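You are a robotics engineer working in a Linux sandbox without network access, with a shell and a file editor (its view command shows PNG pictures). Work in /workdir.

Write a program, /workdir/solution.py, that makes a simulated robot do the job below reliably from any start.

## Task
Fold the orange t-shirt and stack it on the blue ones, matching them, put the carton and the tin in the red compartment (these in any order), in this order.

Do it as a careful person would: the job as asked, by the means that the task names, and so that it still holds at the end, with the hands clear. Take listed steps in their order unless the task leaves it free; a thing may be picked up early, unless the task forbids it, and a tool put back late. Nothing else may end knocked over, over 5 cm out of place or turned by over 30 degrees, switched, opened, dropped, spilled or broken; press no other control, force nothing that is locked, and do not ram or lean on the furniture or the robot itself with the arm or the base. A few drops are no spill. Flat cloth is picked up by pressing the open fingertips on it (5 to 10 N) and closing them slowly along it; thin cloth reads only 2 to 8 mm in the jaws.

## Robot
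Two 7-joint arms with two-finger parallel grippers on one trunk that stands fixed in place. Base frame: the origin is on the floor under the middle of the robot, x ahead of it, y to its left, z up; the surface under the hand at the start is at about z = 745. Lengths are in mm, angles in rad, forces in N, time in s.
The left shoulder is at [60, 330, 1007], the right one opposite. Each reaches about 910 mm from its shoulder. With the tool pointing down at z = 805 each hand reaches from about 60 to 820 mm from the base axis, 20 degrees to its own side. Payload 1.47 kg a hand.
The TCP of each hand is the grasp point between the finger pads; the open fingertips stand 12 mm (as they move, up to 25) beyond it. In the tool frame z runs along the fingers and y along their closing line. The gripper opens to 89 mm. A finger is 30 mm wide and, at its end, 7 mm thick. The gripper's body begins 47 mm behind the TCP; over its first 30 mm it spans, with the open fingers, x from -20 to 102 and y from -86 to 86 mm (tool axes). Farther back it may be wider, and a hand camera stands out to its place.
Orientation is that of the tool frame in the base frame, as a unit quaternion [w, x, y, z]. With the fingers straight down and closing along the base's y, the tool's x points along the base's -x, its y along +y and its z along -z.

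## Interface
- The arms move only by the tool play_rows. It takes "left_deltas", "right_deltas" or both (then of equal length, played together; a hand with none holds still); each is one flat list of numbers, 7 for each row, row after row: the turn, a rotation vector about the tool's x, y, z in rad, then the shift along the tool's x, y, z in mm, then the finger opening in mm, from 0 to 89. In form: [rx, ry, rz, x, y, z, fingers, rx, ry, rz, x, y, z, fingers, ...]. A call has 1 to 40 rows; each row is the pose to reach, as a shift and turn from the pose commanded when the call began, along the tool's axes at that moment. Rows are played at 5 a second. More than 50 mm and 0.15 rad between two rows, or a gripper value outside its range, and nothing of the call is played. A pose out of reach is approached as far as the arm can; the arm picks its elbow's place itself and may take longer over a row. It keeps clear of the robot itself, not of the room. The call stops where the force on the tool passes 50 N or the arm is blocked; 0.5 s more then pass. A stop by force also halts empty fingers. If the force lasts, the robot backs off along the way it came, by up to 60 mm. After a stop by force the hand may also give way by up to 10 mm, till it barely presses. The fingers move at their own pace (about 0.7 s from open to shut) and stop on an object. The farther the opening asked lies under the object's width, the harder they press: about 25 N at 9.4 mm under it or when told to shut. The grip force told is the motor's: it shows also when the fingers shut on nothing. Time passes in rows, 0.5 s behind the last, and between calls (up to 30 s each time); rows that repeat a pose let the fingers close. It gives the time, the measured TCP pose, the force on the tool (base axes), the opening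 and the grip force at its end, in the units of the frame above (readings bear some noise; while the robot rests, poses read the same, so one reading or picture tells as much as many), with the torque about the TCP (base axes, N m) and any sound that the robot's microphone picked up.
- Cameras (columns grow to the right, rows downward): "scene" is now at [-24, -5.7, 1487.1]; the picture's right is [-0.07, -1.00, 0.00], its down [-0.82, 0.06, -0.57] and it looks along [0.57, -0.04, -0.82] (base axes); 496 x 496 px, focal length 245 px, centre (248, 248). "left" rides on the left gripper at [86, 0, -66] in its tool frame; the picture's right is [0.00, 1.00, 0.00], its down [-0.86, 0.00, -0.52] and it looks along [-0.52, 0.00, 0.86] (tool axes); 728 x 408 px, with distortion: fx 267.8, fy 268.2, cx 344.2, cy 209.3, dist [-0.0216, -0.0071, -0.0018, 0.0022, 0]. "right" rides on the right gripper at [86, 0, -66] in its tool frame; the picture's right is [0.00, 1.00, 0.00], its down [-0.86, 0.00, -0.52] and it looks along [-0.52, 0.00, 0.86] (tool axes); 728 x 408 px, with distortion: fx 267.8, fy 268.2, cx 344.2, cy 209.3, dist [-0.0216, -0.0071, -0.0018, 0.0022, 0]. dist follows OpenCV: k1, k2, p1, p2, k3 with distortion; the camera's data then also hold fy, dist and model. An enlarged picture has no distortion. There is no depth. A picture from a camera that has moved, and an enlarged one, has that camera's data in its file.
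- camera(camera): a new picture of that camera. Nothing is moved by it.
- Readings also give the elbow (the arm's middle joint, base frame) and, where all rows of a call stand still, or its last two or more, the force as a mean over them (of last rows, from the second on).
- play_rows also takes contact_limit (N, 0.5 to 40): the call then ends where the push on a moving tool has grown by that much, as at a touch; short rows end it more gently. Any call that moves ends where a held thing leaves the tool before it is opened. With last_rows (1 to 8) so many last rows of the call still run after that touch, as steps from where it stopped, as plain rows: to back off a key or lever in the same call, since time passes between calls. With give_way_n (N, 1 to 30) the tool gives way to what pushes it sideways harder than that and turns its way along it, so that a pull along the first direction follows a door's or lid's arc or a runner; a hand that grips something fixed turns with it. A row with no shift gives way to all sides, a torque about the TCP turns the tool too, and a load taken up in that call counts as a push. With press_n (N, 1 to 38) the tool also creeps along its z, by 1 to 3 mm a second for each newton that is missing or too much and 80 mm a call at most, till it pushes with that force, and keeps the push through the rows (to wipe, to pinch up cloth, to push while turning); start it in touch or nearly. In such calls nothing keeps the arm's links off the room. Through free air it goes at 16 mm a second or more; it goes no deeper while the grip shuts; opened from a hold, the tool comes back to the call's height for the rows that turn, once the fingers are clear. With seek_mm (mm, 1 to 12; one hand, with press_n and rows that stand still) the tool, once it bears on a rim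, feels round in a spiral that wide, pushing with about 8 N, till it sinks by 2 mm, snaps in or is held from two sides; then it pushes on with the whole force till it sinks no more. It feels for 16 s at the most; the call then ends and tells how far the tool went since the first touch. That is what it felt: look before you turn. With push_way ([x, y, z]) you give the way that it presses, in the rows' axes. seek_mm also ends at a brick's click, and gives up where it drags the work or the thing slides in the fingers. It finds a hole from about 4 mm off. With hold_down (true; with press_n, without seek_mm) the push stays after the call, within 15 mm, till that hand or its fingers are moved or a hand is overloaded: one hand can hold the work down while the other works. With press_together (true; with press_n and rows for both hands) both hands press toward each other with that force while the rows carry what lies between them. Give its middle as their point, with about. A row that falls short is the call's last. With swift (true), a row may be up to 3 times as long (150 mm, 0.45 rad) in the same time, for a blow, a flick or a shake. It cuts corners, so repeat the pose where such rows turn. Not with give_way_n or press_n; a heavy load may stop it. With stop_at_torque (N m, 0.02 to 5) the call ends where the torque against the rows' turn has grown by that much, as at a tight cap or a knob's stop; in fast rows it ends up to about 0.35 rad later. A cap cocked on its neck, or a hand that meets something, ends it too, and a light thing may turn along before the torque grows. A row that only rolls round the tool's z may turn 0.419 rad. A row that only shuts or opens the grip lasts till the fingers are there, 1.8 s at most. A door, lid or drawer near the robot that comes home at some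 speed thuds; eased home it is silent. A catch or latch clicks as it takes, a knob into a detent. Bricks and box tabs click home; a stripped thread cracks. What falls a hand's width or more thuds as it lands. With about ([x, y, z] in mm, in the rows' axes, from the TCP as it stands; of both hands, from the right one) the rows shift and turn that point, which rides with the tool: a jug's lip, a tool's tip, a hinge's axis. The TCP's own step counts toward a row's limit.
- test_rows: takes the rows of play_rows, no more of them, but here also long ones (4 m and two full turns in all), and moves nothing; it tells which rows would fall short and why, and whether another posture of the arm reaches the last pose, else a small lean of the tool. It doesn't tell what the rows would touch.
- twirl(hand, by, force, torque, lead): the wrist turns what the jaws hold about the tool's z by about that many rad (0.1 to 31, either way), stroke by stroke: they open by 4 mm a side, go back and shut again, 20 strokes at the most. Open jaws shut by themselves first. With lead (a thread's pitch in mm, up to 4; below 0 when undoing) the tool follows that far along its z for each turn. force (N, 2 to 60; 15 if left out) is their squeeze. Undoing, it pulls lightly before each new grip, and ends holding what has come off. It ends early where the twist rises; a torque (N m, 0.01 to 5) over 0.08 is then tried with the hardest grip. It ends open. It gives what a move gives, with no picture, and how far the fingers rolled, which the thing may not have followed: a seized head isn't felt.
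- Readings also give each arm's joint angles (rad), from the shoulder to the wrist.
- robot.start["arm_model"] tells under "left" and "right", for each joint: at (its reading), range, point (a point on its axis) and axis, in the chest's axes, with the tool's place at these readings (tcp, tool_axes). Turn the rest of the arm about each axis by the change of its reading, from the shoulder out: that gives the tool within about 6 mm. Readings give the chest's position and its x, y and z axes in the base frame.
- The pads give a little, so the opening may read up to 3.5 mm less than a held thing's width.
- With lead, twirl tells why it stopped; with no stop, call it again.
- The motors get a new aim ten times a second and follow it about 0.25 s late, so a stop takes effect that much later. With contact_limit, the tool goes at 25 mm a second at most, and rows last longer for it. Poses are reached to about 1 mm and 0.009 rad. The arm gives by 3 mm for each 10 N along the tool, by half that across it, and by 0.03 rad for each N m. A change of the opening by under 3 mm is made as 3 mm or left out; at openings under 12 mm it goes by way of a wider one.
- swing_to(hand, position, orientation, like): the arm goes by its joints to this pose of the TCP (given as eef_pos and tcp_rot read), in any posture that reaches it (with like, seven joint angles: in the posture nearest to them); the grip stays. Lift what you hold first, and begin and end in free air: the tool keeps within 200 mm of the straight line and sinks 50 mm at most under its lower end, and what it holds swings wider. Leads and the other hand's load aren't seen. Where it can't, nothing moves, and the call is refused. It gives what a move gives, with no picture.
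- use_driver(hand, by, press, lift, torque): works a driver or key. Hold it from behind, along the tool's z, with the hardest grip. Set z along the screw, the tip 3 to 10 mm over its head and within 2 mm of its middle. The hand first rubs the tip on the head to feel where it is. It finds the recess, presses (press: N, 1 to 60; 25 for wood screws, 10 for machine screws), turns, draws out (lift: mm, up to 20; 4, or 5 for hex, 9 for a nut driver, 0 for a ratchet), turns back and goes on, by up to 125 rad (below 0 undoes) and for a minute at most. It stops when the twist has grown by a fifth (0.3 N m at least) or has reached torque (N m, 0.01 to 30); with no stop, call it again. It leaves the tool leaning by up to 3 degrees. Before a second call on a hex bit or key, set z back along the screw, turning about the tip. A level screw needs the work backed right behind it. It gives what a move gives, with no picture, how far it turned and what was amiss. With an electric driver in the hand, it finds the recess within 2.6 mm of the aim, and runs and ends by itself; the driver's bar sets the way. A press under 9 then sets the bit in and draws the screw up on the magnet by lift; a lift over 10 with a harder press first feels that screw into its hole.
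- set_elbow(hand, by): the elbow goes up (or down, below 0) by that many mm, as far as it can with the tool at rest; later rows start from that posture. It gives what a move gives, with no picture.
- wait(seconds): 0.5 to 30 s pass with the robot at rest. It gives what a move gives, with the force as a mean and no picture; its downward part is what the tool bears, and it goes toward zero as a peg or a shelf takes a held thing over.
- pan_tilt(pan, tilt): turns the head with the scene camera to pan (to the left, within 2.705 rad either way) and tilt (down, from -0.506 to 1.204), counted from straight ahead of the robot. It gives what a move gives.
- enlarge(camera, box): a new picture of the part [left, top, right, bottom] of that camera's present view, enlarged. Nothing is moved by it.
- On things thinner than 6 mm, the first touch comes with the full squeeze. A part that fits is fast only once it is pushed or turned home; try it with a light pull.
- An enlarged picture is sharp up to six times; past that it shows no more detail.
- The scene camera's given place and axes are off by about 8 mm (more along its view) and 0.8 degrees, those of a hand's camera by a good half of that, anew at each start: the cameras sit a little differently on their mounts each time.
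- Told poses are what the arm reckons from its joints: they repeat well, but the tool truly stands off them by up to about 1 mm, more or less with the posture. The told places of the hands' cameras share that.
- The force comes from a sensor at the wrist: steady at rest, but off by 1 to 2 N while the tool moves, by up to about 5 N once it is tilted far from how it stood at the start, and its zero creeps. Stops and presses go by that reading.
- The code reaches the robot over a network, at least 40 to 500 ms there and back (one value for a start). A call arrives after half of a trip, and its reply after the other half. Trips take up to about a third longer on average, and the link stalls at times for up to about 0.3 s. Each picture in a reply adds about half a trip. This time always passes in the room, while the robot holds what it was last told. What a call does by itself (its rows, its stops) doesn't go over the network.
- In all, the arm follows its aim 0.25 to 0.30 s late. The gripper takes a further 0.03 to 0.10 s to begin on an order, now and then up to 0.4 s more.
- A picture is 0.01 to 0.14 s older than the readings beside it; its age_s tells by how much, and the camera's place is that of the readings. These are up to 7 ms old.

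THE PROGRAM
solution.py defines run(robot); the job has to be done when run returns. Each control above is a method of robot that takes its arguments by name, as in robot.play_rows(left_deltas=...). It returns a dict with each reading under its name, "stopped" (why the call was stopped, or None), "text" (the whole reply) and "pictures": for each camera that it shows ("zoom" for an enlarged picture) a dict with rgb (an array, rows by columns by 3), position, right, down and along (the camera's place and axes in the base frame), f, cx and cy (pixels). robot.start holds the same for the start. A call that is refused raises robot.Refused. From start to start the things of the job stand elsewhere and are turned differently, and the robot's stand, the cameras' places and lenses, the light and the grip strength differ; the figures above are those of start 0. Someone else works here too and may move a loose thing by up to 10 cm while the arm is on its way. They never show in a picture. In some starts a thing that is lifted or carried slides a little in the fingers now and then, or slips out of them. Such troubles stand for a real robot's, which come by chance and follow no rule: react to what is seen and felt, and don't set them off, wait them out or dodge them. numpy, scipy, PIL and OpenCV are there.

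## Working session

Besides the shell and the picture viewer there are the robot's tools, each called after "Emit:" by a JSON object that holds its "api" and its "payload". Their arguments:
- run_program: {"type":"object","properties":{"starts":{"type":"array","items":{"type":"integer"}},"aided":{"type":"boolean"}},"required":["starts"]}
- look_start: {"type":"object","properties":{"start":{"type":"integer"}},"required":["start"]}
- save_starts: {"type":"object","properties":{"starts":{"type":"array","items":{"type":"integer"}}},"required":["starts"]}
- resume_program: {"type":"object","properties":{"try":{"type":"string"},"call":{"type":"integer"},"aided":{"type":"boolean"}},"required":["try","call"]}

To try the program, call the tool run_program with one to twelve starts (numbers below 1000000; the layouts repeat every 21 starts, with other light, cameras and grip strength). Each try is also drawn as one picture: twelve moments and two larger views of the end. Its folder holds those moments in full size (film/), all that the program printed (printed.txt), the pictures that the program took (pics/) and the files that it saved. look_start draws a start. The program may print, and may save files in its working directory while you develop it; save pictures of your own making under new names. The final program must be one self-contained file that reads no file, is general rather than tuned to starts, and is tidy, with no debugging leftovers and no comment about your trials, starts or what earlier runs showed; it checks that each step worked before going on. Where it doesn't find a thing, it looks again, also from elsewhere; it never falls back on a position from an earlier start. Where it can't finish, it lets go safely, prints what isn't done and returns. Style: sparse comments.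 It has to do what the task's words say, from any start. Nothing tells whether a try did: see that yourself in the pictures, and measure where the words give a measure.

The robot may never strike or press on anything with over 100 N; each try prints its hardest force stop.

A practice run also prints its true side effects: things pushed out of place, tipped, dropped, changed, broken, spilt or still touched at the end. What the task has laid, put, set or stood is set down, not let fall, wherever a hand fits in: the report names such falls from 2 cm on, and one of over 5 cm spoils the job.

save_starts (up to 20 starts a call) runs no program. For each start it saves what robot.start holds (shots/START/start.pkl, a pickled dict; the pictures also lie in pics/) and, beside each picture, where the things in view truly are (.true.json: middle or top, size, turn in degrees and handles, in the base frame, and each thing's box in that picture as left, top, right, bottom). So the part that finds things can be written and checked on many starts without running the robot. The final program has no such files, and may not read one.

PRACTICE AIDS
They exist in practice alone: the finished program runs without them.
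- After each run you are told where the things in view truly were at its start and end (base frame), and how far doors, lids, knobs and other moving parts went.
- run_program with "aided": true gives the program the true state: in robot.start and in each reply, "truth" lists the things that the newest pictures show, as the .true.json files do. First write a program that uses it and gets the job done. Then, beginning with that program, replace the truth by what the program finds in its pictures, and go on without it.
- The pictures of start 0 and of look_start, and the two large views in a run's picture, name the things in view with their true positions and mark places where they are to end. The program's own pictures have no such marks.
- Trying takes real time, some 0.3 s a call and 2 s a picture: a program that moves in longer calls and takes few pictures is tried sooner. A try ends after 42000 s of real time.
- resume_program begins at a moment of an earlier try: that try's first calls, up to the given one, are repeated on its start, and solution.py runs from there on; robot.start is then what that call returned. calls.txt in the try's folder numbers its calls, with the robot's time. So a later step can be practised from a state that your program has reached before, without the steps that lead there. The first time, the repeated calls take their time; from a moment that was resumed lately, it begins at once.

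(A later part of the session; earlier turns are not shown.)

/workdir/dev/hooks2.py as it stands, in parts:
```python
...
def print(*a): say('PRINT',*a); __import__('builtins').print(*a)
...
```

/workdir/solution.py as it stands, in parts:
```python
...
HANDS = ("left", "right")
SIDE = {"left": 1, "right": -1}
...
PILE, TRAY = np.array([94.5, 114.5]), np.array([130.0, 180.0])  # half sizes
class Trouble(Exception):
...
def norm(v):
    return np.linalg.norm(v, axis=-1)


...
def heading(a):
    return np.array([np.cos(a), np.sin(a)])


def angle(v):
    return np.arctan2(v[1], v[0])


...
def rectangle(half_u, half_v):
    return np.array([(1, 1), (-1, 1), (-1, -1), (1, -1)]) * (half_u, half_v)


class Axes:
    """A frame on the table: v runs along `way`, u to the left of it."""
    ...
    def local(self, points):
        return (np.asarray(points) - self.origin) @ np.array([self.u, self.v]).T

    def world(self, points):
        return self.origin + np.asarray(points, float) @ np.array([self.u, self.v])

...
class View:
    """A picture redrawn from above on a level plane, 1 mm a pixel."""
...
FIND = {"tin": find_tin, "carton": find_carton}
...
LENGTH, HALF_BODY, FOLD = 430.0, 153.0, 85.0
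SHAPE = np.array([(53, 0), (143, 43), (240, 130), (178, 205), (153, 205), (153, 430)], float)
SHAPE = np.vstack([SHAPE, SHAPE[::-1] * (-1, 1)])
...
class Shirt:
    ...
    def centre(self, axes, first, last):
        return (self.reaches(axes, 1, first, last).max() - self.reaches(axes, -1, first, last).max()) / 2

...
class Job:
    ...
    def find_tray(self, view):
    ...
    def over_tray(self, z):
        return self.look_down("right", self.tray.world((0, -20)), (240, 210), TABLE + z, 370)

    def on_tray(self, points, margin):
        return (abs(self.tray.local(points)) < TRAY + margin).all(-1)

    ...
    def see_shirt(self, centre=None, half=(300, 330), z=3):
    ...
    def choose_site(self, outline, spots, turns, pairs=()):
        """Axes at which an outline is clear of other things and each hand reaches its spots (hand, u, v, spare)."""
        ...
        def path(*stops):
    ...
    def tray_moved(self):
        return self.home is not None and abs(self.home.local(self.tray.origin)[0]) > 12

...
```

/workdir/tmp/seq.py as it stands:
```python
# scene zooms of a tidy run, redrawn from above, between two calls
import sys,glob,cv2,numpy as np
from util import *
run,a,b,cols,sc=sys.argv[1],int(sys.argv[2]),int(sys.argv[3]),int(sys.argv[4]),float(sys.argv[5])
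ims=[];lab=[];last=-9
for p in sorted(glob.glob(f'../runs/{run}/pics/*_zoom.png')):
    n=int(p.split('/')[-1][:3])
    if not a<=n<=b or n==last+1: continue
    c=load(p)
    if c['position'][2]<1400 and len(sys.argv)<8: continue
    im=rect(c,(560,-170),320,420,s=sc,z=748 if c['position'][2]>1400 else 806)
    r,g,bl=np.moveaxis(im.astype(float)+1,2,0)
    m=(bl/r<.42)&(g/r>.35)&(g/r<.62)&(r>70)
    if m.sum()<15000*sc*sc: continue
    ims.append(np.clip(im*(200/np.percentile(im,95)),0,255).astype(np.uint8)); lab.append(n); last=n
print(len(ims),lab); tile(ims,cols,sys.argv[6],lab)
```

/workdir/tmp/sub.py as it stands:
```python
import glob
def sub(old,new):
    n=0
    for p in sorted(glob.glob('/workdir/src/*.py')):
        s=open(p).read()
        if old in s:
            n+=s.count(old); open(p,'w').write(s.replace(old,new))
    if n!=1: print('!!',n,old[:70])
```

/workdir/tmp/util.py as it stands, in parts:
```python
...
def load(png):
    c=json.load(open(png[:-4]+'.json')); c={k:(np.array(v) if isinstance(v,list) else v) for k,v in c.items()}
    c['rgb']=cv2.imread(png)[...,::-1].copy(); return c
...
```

View /workdir/runs/022_start200/film.png

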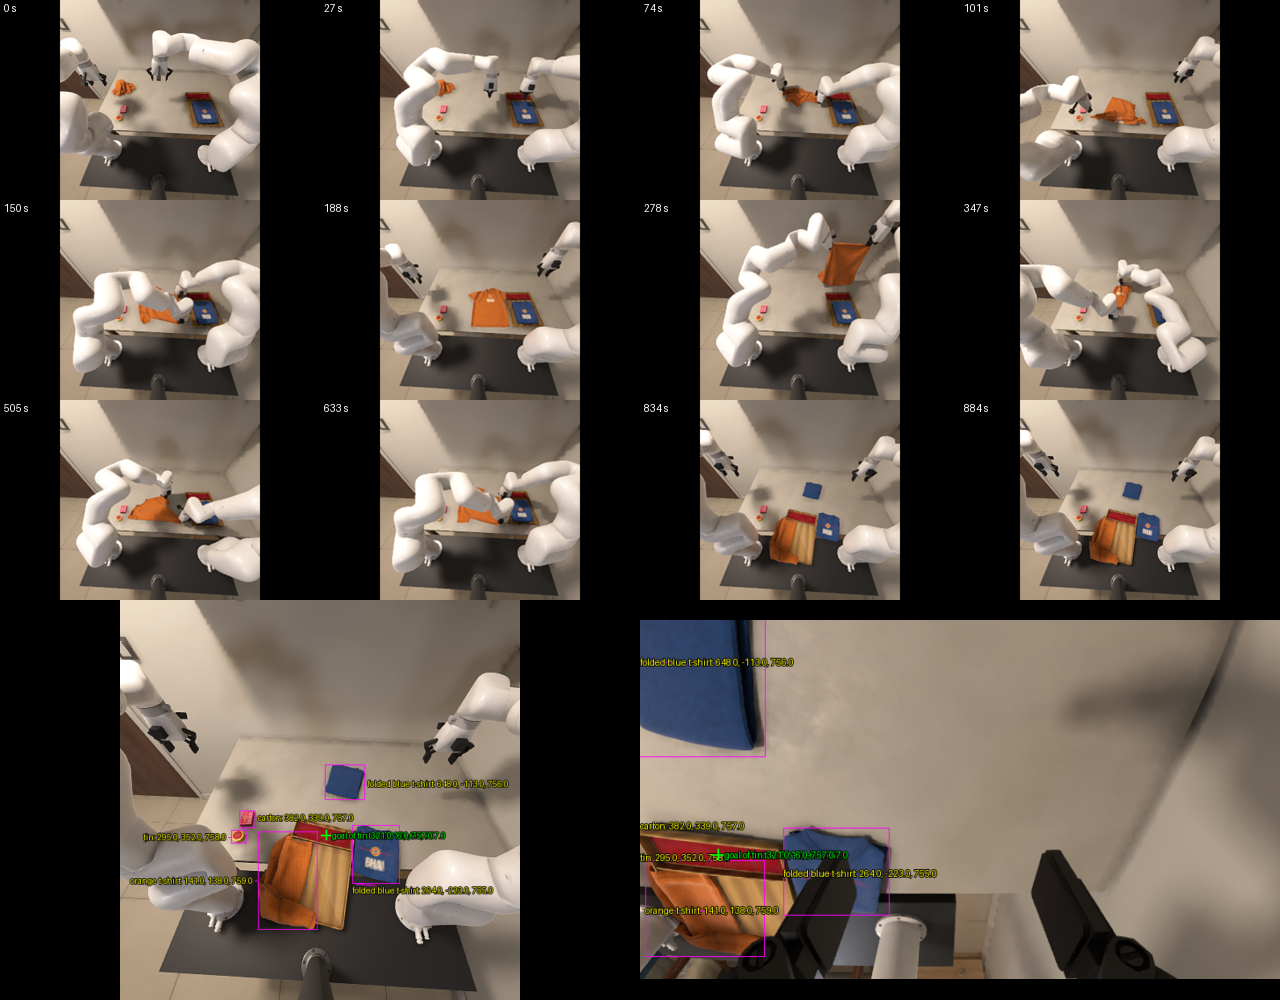

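```bash
cd /workdir/tmp; python seq.py 022_start200 30 330 6 0.32 o.png h; mkdir -p keep200; cp -r ../runs/022_start200/pics/*zoom* keep200/ ; du -sh keep200
```

```text
26 [38, 55, 72, 88, 90, 99, 110, 124, 139, 141, 149, 159, 173, 186, 188, 196, 205, 218, 231, 245, 247, 259, 282, 291, 307, 318]
25M	keep200
```

View /workdir/tmp/o.png

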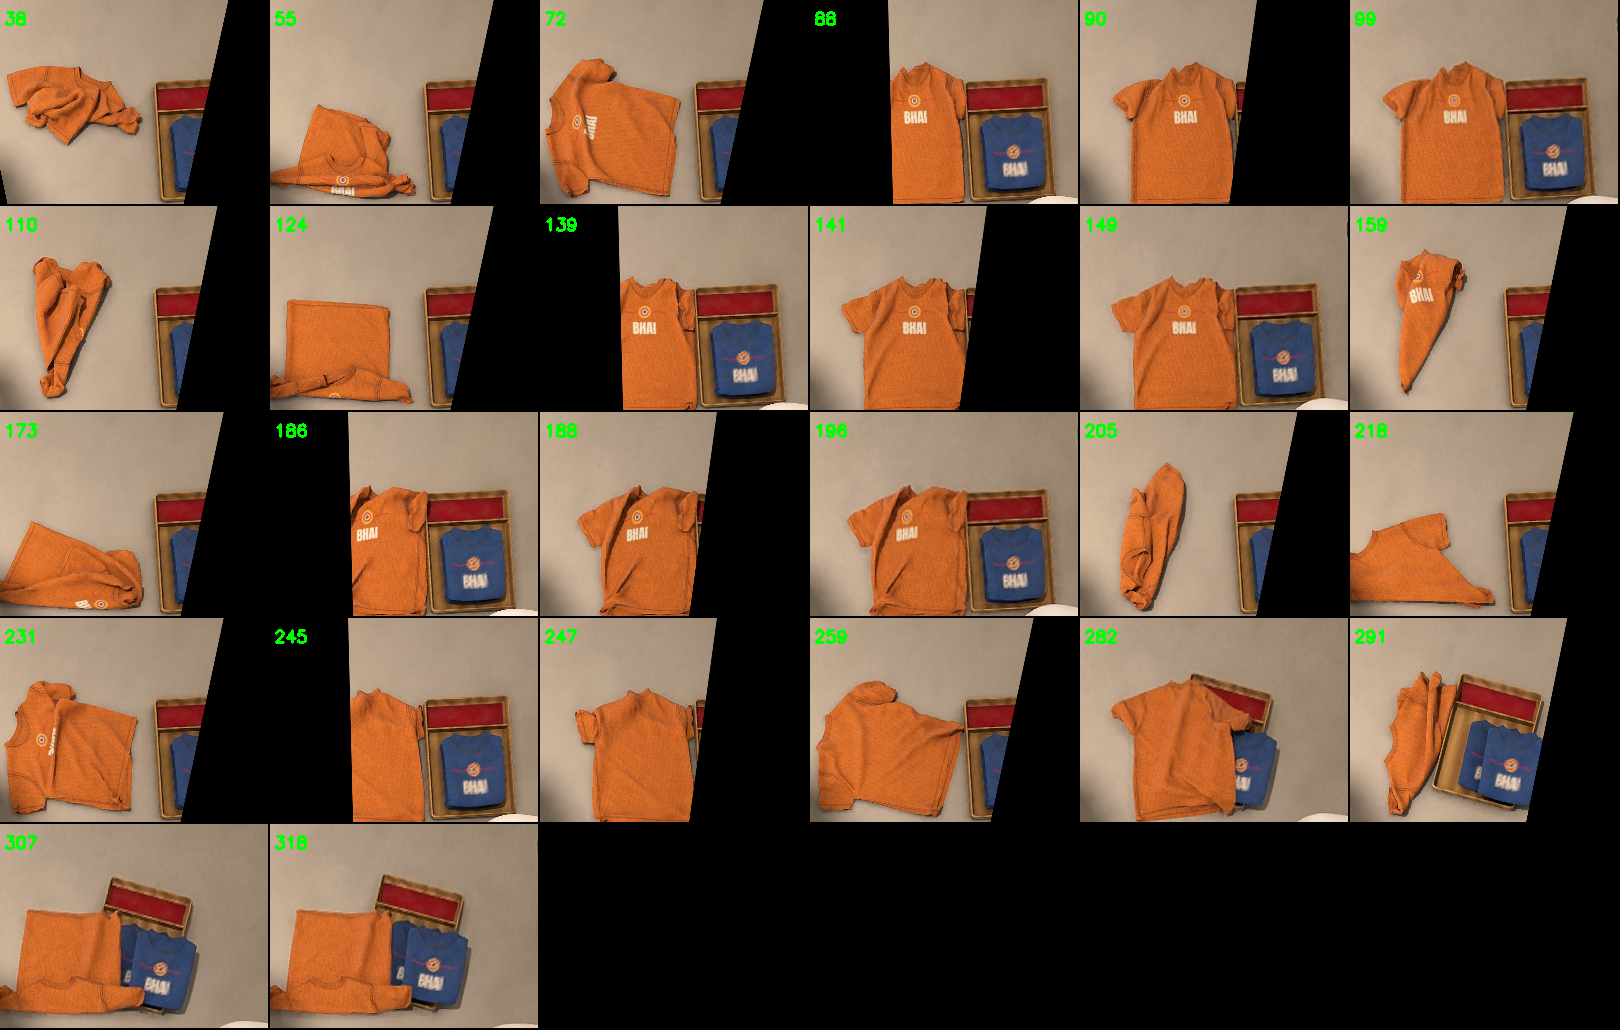

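```bash
cd /workdir/tmp; cat > site200.py <<'E'
import sys,glob,numpy as np,json,pickle,re
sys.path.insert(0,'..')
import solution as S
from util import *
from solution import *
def job(tray,things):
    j=Job.__new__(Job); j.tray=tray; j.near,j.right=tray.origin-(190,0); j.things=things; j.see_things=lambda:None; return j
def hem_site(j):
    spots = [(h, 131 * SIDE[h], v, spare) for h in HANDS for v, spare in ((0, 0), (430, 120))]
    return j.choose_site([(u, LENGTH - v) for u, v in SHAPE], spots + [("left", 90, 18, 0), ("right", 90, 390, 0)],np.arange(-0.25, 0.3, 0.05), [((90, 18), (90, 390))])
if __name__=='__main__':
    for n in (73,125):
        c=load(f'keep200/{n:03d}_zoom.png'); v=View(c,(520,186),(280,400),768); print(n,{k:(b.centre.round() if (b:=f(v)) else None) for k,f in FIND.items()})
    th={'carton':np.array([382,339.]),'tin':np.array([295,352.])}
    for dx,dy in ((0,0),(-5,0),(5,0),(0,5),(0,-5),(-5,5),(-10,0),(0,10)):
        s=hem_site(job(Axes((439+dx,-374+dy),heading(.07)),th)); print(dx,dy,s.origin.round(),round(angle(s.v),2))
E
python site200.py; cat > near.py <<'E'
import glob,re,pickle,sys,numpy as np
sys.path.insert(0,'..')
import solution as S
R={}
for pre in ('015','018','021'):
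  for d in sorted(glob.glob(f'../runs/{pre}_start*')):
    N=open(d+'/notes.txt').read(); m=re.search(r'tray \(array\(\[(.*?)\]\), array\(\[(.*?)\]\)',N)
    if pre=='018' or not m: continue
    tray=S.Axes(eval(m[1]),eval(m[2]))
    for l in N.split('\n'):
        m=re.match(r"\d+ play_ (\S*pinch) .*\('l', (\[.*?\]).*\('r', (\[.*?\])",l)
        if not m or 'lay_on' in m[1] or 'shake' in m[1]: continue
        k=[x for x in m[1].split('/') if x not in('take','pinch','spread','turn_over')][0]
        for p in (eval(m[2]),eval(m[3])):
            if p[2]<790: R.setdefault(k,[]).append((int((abs(tray.local(p[:2]))-S.TRAY).max()),d[8:].replace('_start',':')))
for k,v in R.items():
    seen={}
    for g,n in sorted(v): seen.setdefault(n,g)
    print(k,list(seen.items())[:6])
E
python near.py
```

```text
73 {'tin': array([303., 368.]), 'carton': array([383., 348.])}
125 {'tin': array([303., 368.]), 'carton': array([383., 348.])}
0 0 [249.   0.] -0.0
-5 0 [276.  24.] -0.0
5 0 [254.   0.] -0.05
0 5 [273.  24.] -0.0
0 -5 [249. -16.] -0.0
-5 5 [268. -64.] 0.15
-10 0 [255. -64.] 0.1
0 10 [ 265. -344.] 0.05
drag_out [('021:13', 453), ('015:55', 458), ('021:19', 494), ('021:15', 495), ('021:16', 499), ('015:54', 502)]
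hang_by_tips [('021:15', 27), ('021:16', 46), ('015:54', 53), ('021:11', 54), ('021:10', 76), ('015:60', 78)]
hang_by_hem [('021:15', 58), ('015:54', 60), ('015:55', 62), ('015:44', 63), ('021:8', 72), ('021:16', 79)]
first_side [('021:15', 278), ('021:11', 290), ('021:16', 290), ('021:8', 306), ('015:44', 307), ('015:49', 310)]
second_side [('015:44', 66), ('015:56', 72), ('021:11', 74), ('015:54', 75), ('021:10', 76), ('021:2', 81)]
fold_half [('021:10', 43), ('015:56', 47), ('021:11', 47), ('021:2', 50), ('015:48', 52), ('021:15', 53)]
```

```bash
cd /workdir/tmp; python seq.py 022_start211 30 200 7 0.27 o.png; python seq.py 022_start205 30 600 8 0.24 o2.png
```

```text
13 [39, 57, 64, 72, 82, 98, 113, 128, 143, 156, 167, 177, 194]
44 [39, 55, 72, 87, 99, 107, 122, 136, 145, 155, 169, 183, 197, 211, 224, 238, 251, 273, 283, 296, 319, 331, 344, 357, 370, 382, 398, 411, 424, 429, 437, 450, 462, 475, 488, 500, 513, 525, 538, 550, 563, 575, 585, 594]
```

View /workdir/tmp/o.png

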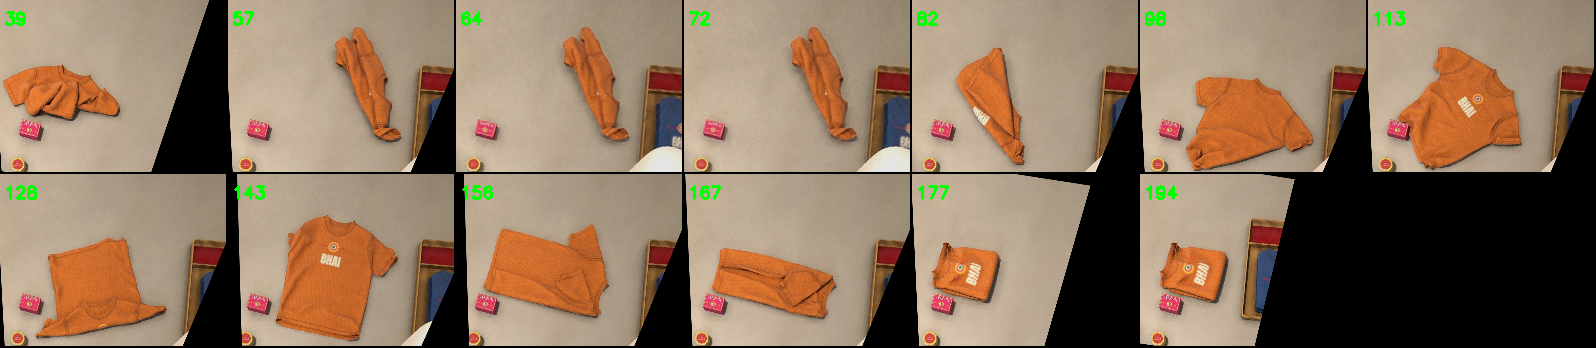

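View /workdir/tmp/o2.png

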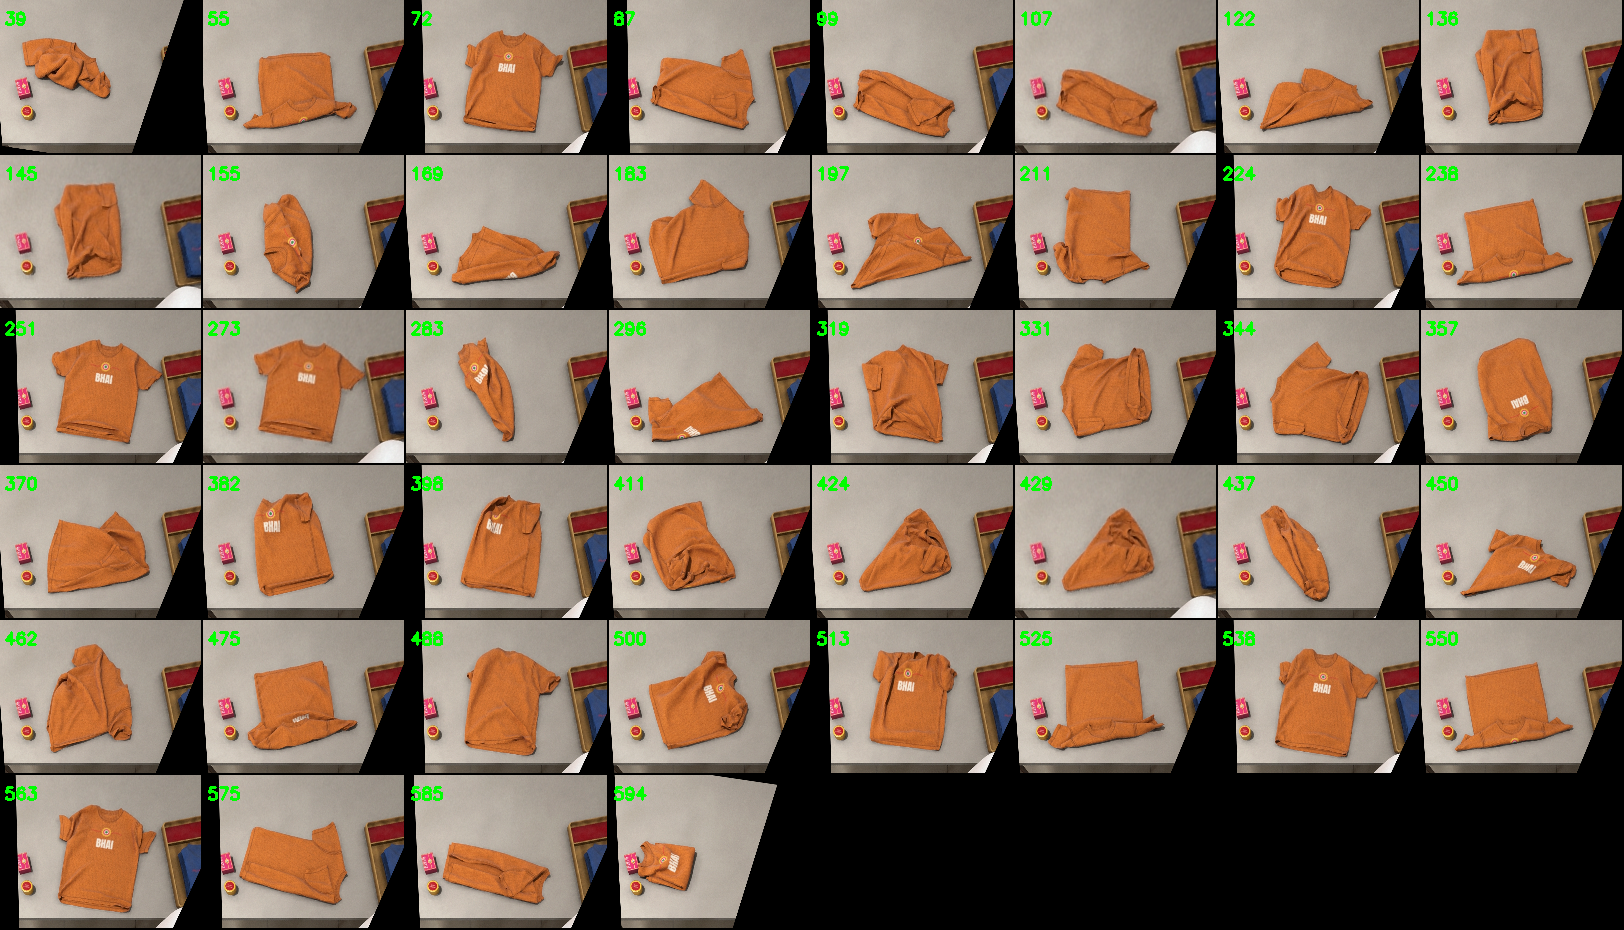

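```bash
cd /workdir/tmp; cmp ../solution.py ../dev/tidy_2.py && cmp ../solution.py <(cat ../src/*.py) && echo intact; python - <<'E'
from sub import sub
sub('''        """Axes at which an outline is clear of other things and each hand reaches its spots (hand, u, v, spare)."""''',
'''        """Axes at which an outline is left of the tray, clear of things, and each hand reaches its spots (hand, u, v, spare)."""''')
sub('''            gap = (abs(self.tray.local(cloth)) - TRAY).max(-1).min(-1) - 25
''','''            beside, beyond = np.moveaxis(self.tray.local(cloth) - TRAY, -1, 0)
            gap = np.maximum(beside, beyond).min(-1) - 25
''')
sub('''        if not how.get("floor") and self.on_tray(list(points.values()), 12).any():
''','''        jaws = np.array(list(points.values())) + (0 if how.get("centred") else out * gap / 2)
        if not how.get("floor") and self.on_tray(jaws, gap / 2 + 14).any():
''')
sub('raise Trouble("the t-shirt lies on the tray")','raise Trouble("the t-shirt lies too near the tray")')
sub('''        shirt = self.see_shirt()
        by_tray = self.tray_moved() or self.on_tray(shirt.line, -10).any()
''','''        if attempt:
            with suppress(Trouble):
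                self.find_tray(self.over_tray(7))
        shirt = self.see_shirt()
        by_tray = self.tray_moved() or self.on_tray(shirt.line, -10).any()
''')
sub('for attempt in range(10):','for attempt in range(12):')
sub('if attempt > 6:','if attempt > 8:')
E
cd ..; cat src/*.py > solution.py; awk 'length>131' solution.py; cd tmp; cat > sweep.py <<'E'
import sys,glob,json,importlib.util,numpy as np
from multiprocessing import Pool
def mod(p):
    s=importlib.util.spec_from_file_location('m',p); m=importlib.util.module_from_spec(s); s.loader.exec_module(m); return m
NEW,OLD=mod('../solution.py'),mod('../dev/tidy_2.py')
L={0:(561,-519,-86,389,164,281,200),1:(576,-590,-96,408,127,277,171),2:(607,-425,-90,470,251,384,328),3:(566,-589,-94,381,123,294,145),4:(670,-536,-92,505,175,372,223),5:(570,-489,-92,435,224,283,269),6:(571,-477,-91,432,264,334,256),7:(611,-451,-99,486,326,377,308),8:(633,-534,-91,437,217,358,211),9:(628,-432,-91,442,365,312,289),10:(557,-475,-90,408,244,325,260),11:(574,-364,-86,382,340,294,352),12:(577,-465,-85,375,286,285,275),13:(577,-470,-89,388,197,299,256),14:(614,-529,-89,460,168,350,233),15:(562,-391,-93,431,331,328,305),16:(670,-550,-79,525,166,420,148),17:(657,-475,-90,509,294,363,240),18:(623,-516,-87,465,156,339,189),19:(634,-632,-92,431,101,340,67),20:(607,-525,-90,486,191,326,217)}
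def sites(S,tray,th):
    j=S.Job.__new__(S.Job); j.tray=S.Axes(*tray); j.near,j.right=j.tray.origin-(190,0); j.things=th; j.see_things=lambda:None
    H,SD=S.HANDS,S.SIDE; out={}
    A={'shake':(S.rectangle(160,215)+(-50,215),[(h,0,v,0) for h in H for v in(0,420)],np.arange(-.2,.4,.1)),
    'tips':([(235,0),(160,90),(153,310),(-153,310),(-160,90),(-235,0)],[(h,SD[h]*u,v,s) for h in H for u,v,s in((131,292,-10),(220,0,0),(220,330,110))],np.arange(-.1,.55,.05)),
    'hem':([(u,430-v) for u,v in S.SHAPE],[(h,131*SD[h],v,s) for h in H for v,s in((0,0),(430,120))]+[("left",90,18,0),("right",90,390,0)],np.arange(-.25,.3,.05),[((90,18),(90,390))]),
    'side':([(min(u,85),v) for u,v in S.SHAPE],[("left",-135,412,0),("right",-230,150,0),("right",-62,412,0),("left",62,40,0),("right",85,40,0),("left",-250,412,110),("right",-250,40,110)],np.arange(1,1.6,.05))}
    for k,a in A.items():
        s=j.choose_site(*a); o=np.asarray(a[0],float); o=s.world(np.vstack([np.linspace(p,q,30) for p,q in zip(o,np.roll(o,1,0))])); l=j.tray.local(o)-S.TRAY
        out[k]=(s.origin,round(l.max(1).min()),round(min(S.norm(o-p).min() for p in th.values())))
    return out
def one(a):
    n,k=a; r=np.random.default_rng(n*50+k); x,y,d,cx,cy,tx,ty=L[n]; w=NEW.heading(np.radians(d+90)); e=r.normal(0,7,2)+((0,14) if k==0 else 0)
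    th={'carton':np.array([cx+4,cy+8.]),'tin':np.array([tx+4,ty+8.])}
    if k>1: th[('carton','tin')[k%2]]+=100*NEW.heading(r.uniform(-2.6,-.5))
    tray=(np.array([x,y])-134*w+e,w); return n,k,sites(NEW,tray,th),sites(OLD,tray,th)
if __name__=='__main__':
    R=Pool(4).map(one,[(n,k) for n in L for k in range(4)])
    for key in R[0][2]:
        for moved in (0,1):
            r=[x for x in R if (x[1]>1)==moved]
            print(key,'moved' if moved else 'plain','tray gap',sorted((x[2][key][1],x[0]) for x in r)[:4],'thing gap',sorted((x[2][key][2],x[0]) for x in r)[:4],'changed',[(x[0],x[3][key][1]) for x in r if NEW.norm(x[2][key][0]-x[3][key][0])>1])
E
timeout 560 python sweep.py
```

```text
intact
shake plain tray gap [(9, 17), (16, 13), (17, 11), (18, 9)] thing gap [(87, 19), (90, 19), (114, 1), (114, 1)] changed []
shake moved tray gap [(9, 17), (12, 18), (17, 17), (18, 2)] thing gap [(31, 19), (34, 19), (35, 14), (49, 1)] changed []
tips plain tray gap [(25, 15), (26, 12), (28, 2), (28, 9)] thing gap [(75, 3), (75, 3), (75, 18), (76, 10)] changed []
tips moved tray gap [(19, 11), (22, 2), (26, 2), (26, 15)] thing gap [(34, 19), (42, 16), (42, 18), (48, 20)] changed []
hem plain tray gap [(-19, 11), (-16, 11), (6, 15), (7, 2)] thing gap [(68, 19), (70, 1), (70, 1), (72, 19)] changed [(11, -252), (11, -11), (15, -19)]
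hem moved tray gap [(-21, 11), (-10, 2), (-6, 15), (-5, 11)] thing gap [(40, 2), (52, 13), (53, 18), (54, 1)] changed [(11, -10), (11, -20)]
side plain tray gap [(25, 2), (25, 10), (25, 13), (26, 5)] thing gap [(67, 19), (69, 19), (72, 18), (74, 3)] changed []
side moved tray gap [(2, 2), (12, 15), (13, 11), (24, 10)] thing gap [(50, 2), (53, 15), (59, 19), (63, 4)] changed []
```

```bash
cd /workdir && ls && ls src tmp dev | head -100 && wc -l src/*.py solution.py && cmp <(cat src/*.py) solution.py && echo same
```

```text
dev
pics
runs
shots
solution.py
src
start0
tmp
dev:
base.py
e1.py
e2.py
e3.py
e4.py
e5.py
e6.py
final.py
fp.py
hooks.py
hooks2.py
mock.py
mock2.py
src10
src11
src13
src9
src_1
tidy_1.py
tidy_2.py
v10.py
v11.py
v12.py
v16.py
v18.py
v21.py
v9.py

src:
a_geom.py
b_vision.py
c_shapes.py
d_arms.py
e_job.py
f_fold.py
g_things.py
h_run.py

tmp:
a.png
all.png
b.png
cal.py
col.py
cr.py
cr2.py
cr3.py
dry.py
e1.png
e2.png
ends.py
h.py
hemt.py
hp.py
j.py
keep200
lay.py
m.py
m1.png
m2.png
meas.py
met.py
mont.py
near.py
neat.py
notes.txt
o.png
o1.png
o2.png
o3.png
o4.png
o5.png
r.py
rt.py
seq.py
site200.py
sm.py
strip.py
strip2.py
sub.py
sweep.py
t019.json
t020.json
t1.py
t2.py
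t3.py
tags.py
util.py
va.py
vb.py
views.pkl
vis.py
vw.py
    86 src/a_geom.py
    82 src/b_vision.py
   199 src/c_shapes.py
   255 src/d_arms.py
   125 src/e_job.py
   300 src/f_fold.py
   129 src/g_things.py
    24 src/h_run.py
  1200 solution.py
  2400 total
same
```

```bash
cd /workdir && grep -n "^def \|^class \|^    def " solution.py
```

```text
22:class Trouble(Exception):
26:class Crowded(Trouble):
30:def need(result, trouble):
36:def norm(v):
40:def unit(v):
44:def heading(a):
48:def angle(v):
52:def left_of(v):
56:def wrap(a, period=2 * PI):
60:def between(values, least, most):
64:def rectangle(half_u, half_v):
68:class Axes:
71:    def __init__(self, origin, way):
75:    def local(self, points):
78:    def world(self, points):
81:    def moved(self, u, v):
84:    def reversed(self, length=0):
90:def project(cam, points):
97:def corrected(cam, fix):
103:def disc(size):
107:class View:
110:    def __init__(self, cam, centre, half, z, white=None):
124:    def inside(self, line):
128:    def blank(self, line):
132:    def colour(self, name):
142:    def blobs(self, mask, close=1, opening=5):
151:def even(line):
161:def area(line):
165:def middle(line):
170:def finger_offset(cam, tip, rot):
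172:    def silhouette(margin, back):
192:class Box:
195:    def __init__(self, line):
201:    def fits(self, long, short, slack):
205:def find_felt(view):
214:def find_pile(view):
221:def find_carton(view):
228:def find_tin(view):
232:    def within(colour, inner, outer):
250:def middle_near(line, point, radius):
254:class Shirt:
257:    def __init__(self, view, line):
261:    def at(self, index):
264:    def collar(self, axes):
279:    def extreme(self, axes, u, v):
282:    def farthest_pair(self):
286:    def hem(self):
302:    def reach(self, axes, side, v):
308:    def reaches(self, axes, side, first, last):
311:    def centre(self, axes, first, last):
314:    def end(self, axes, way, u):
319:    def creases(self, outline):
325:    def flat_axes(self, guess):
336:    def folded_axes(self, guess, least, most):
350:    def bundle_axes(self, guess):
358:    def neat(self, axes):
371:def pose(xy, height, yaw, lean=(0, 0), grip=0):
376:def edit(q, by=(0, 0, 0), **parts):
385:def frame(q):
389:def tcp(q):
393:def azimuth(hand, point):
397:def distance(hand, point):
401:def wrist(hand, q):
407:def reachable(hand, q, closing=(0, 0)):
419:def posture(hand, q):
430:def links(hand, q):
439:def clearance(poses):
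444:def yaw_for(hand, xy, closing, turn=0.0, camera=None):
449:    def cost(yaw):
456:def splay(hand, across):
461:def apart(points):
465:def share_out(first, second):
467:    def room(points):
476:class Arms:
477:    def __init__(self, robot):
484:    def width(self, hand):
487:    def measured(self, hand):
492:    def sync(self, hand):
499:    def call(self, name, **args):
505:    def play(self, rows, **options):
527:    def go(self, goals, step=42, hold=0, **options):
541:    def carry(self, paths, **options):
551:    def swing(self, hand, q):
567:    def pinch(self, spots, gap, thick=5, least=1.5, centred=False, floor=0):
602:    def let_go(self, wipes, gap):
612:    def free(self):
631:class Job:
632:    def __init__(self, robot):
644:    def tidy(picture):
647:    def enlarge(self, name, cam, centre, half, z):
654:    def park(self, hands=HANDS):
659:    def look(self, centre, half, z=TABLE + 3):
664:    def look_down(self, hand, xy, half, z, height):
674:    def glance(self, hand, xy, half, z):
680:    def calibrate(self):
704:    def survey(self):
709:    def find_tray(self, view):
718:    def over_tray(self, z):
721:    def on_tray(self, points, margin):
724:    def see_things(self):
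732:    def see_shirt(self, centre=None, half=(300, 330), z=3):
750:    def choose_site(self, outline, spots, turns, pairs=()):
778:    def take(self, points, out, gap, site=None, **how):
788:    def hang_and_lay(self, site, length, gap, give, ease, drag=20, lean=0.2, floor=0, end=11, wipe=0, step=38):
818:    def turn_over(self, points, goals, out, gap, end, lean, wipe=0, **how):
832:    def drag_out(self):
844:    def shake_out(self):
865:    def hang_by_tips(self, tips):
879:    def hang_by_hem(self, axes, half):
892:    def spread(self, attempt):
920:    def first_side(self, axes):
936:    def second_side(self, axes):
955:    def fold_half(self, axes):
968:    def see_bundle(self, axes):
973:    def slide_tray(self, goal):
992:    def tray_moved(self):
995:    def return_tray(self):
1000:    def fetch_pile(self):
1017:    def lay_on(self, pile, axes, floor, aside):
1027:    def see_stacked(self):
1032:    def stack(self, axes):
1048:    def fold_and_stack(self):
1067:    def spot(self, hand, name, xy, height):
1070:    def from_above(self, hand, name, xy):
1074:    def locate(self, name):
1085:    def home_in(self, hand, name, xy):
1104:    def set_down(self, hand, rest):
1114:    def bring(self, hand, size, path, rest):
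1123:    def release(self, hand, size):
1127:    def shift(self, hand, name, xy, places, floor):
1143:    def take_off_rim(self, name, box):
1159:    def put_away(self, name):
1178:def run(robot):
```

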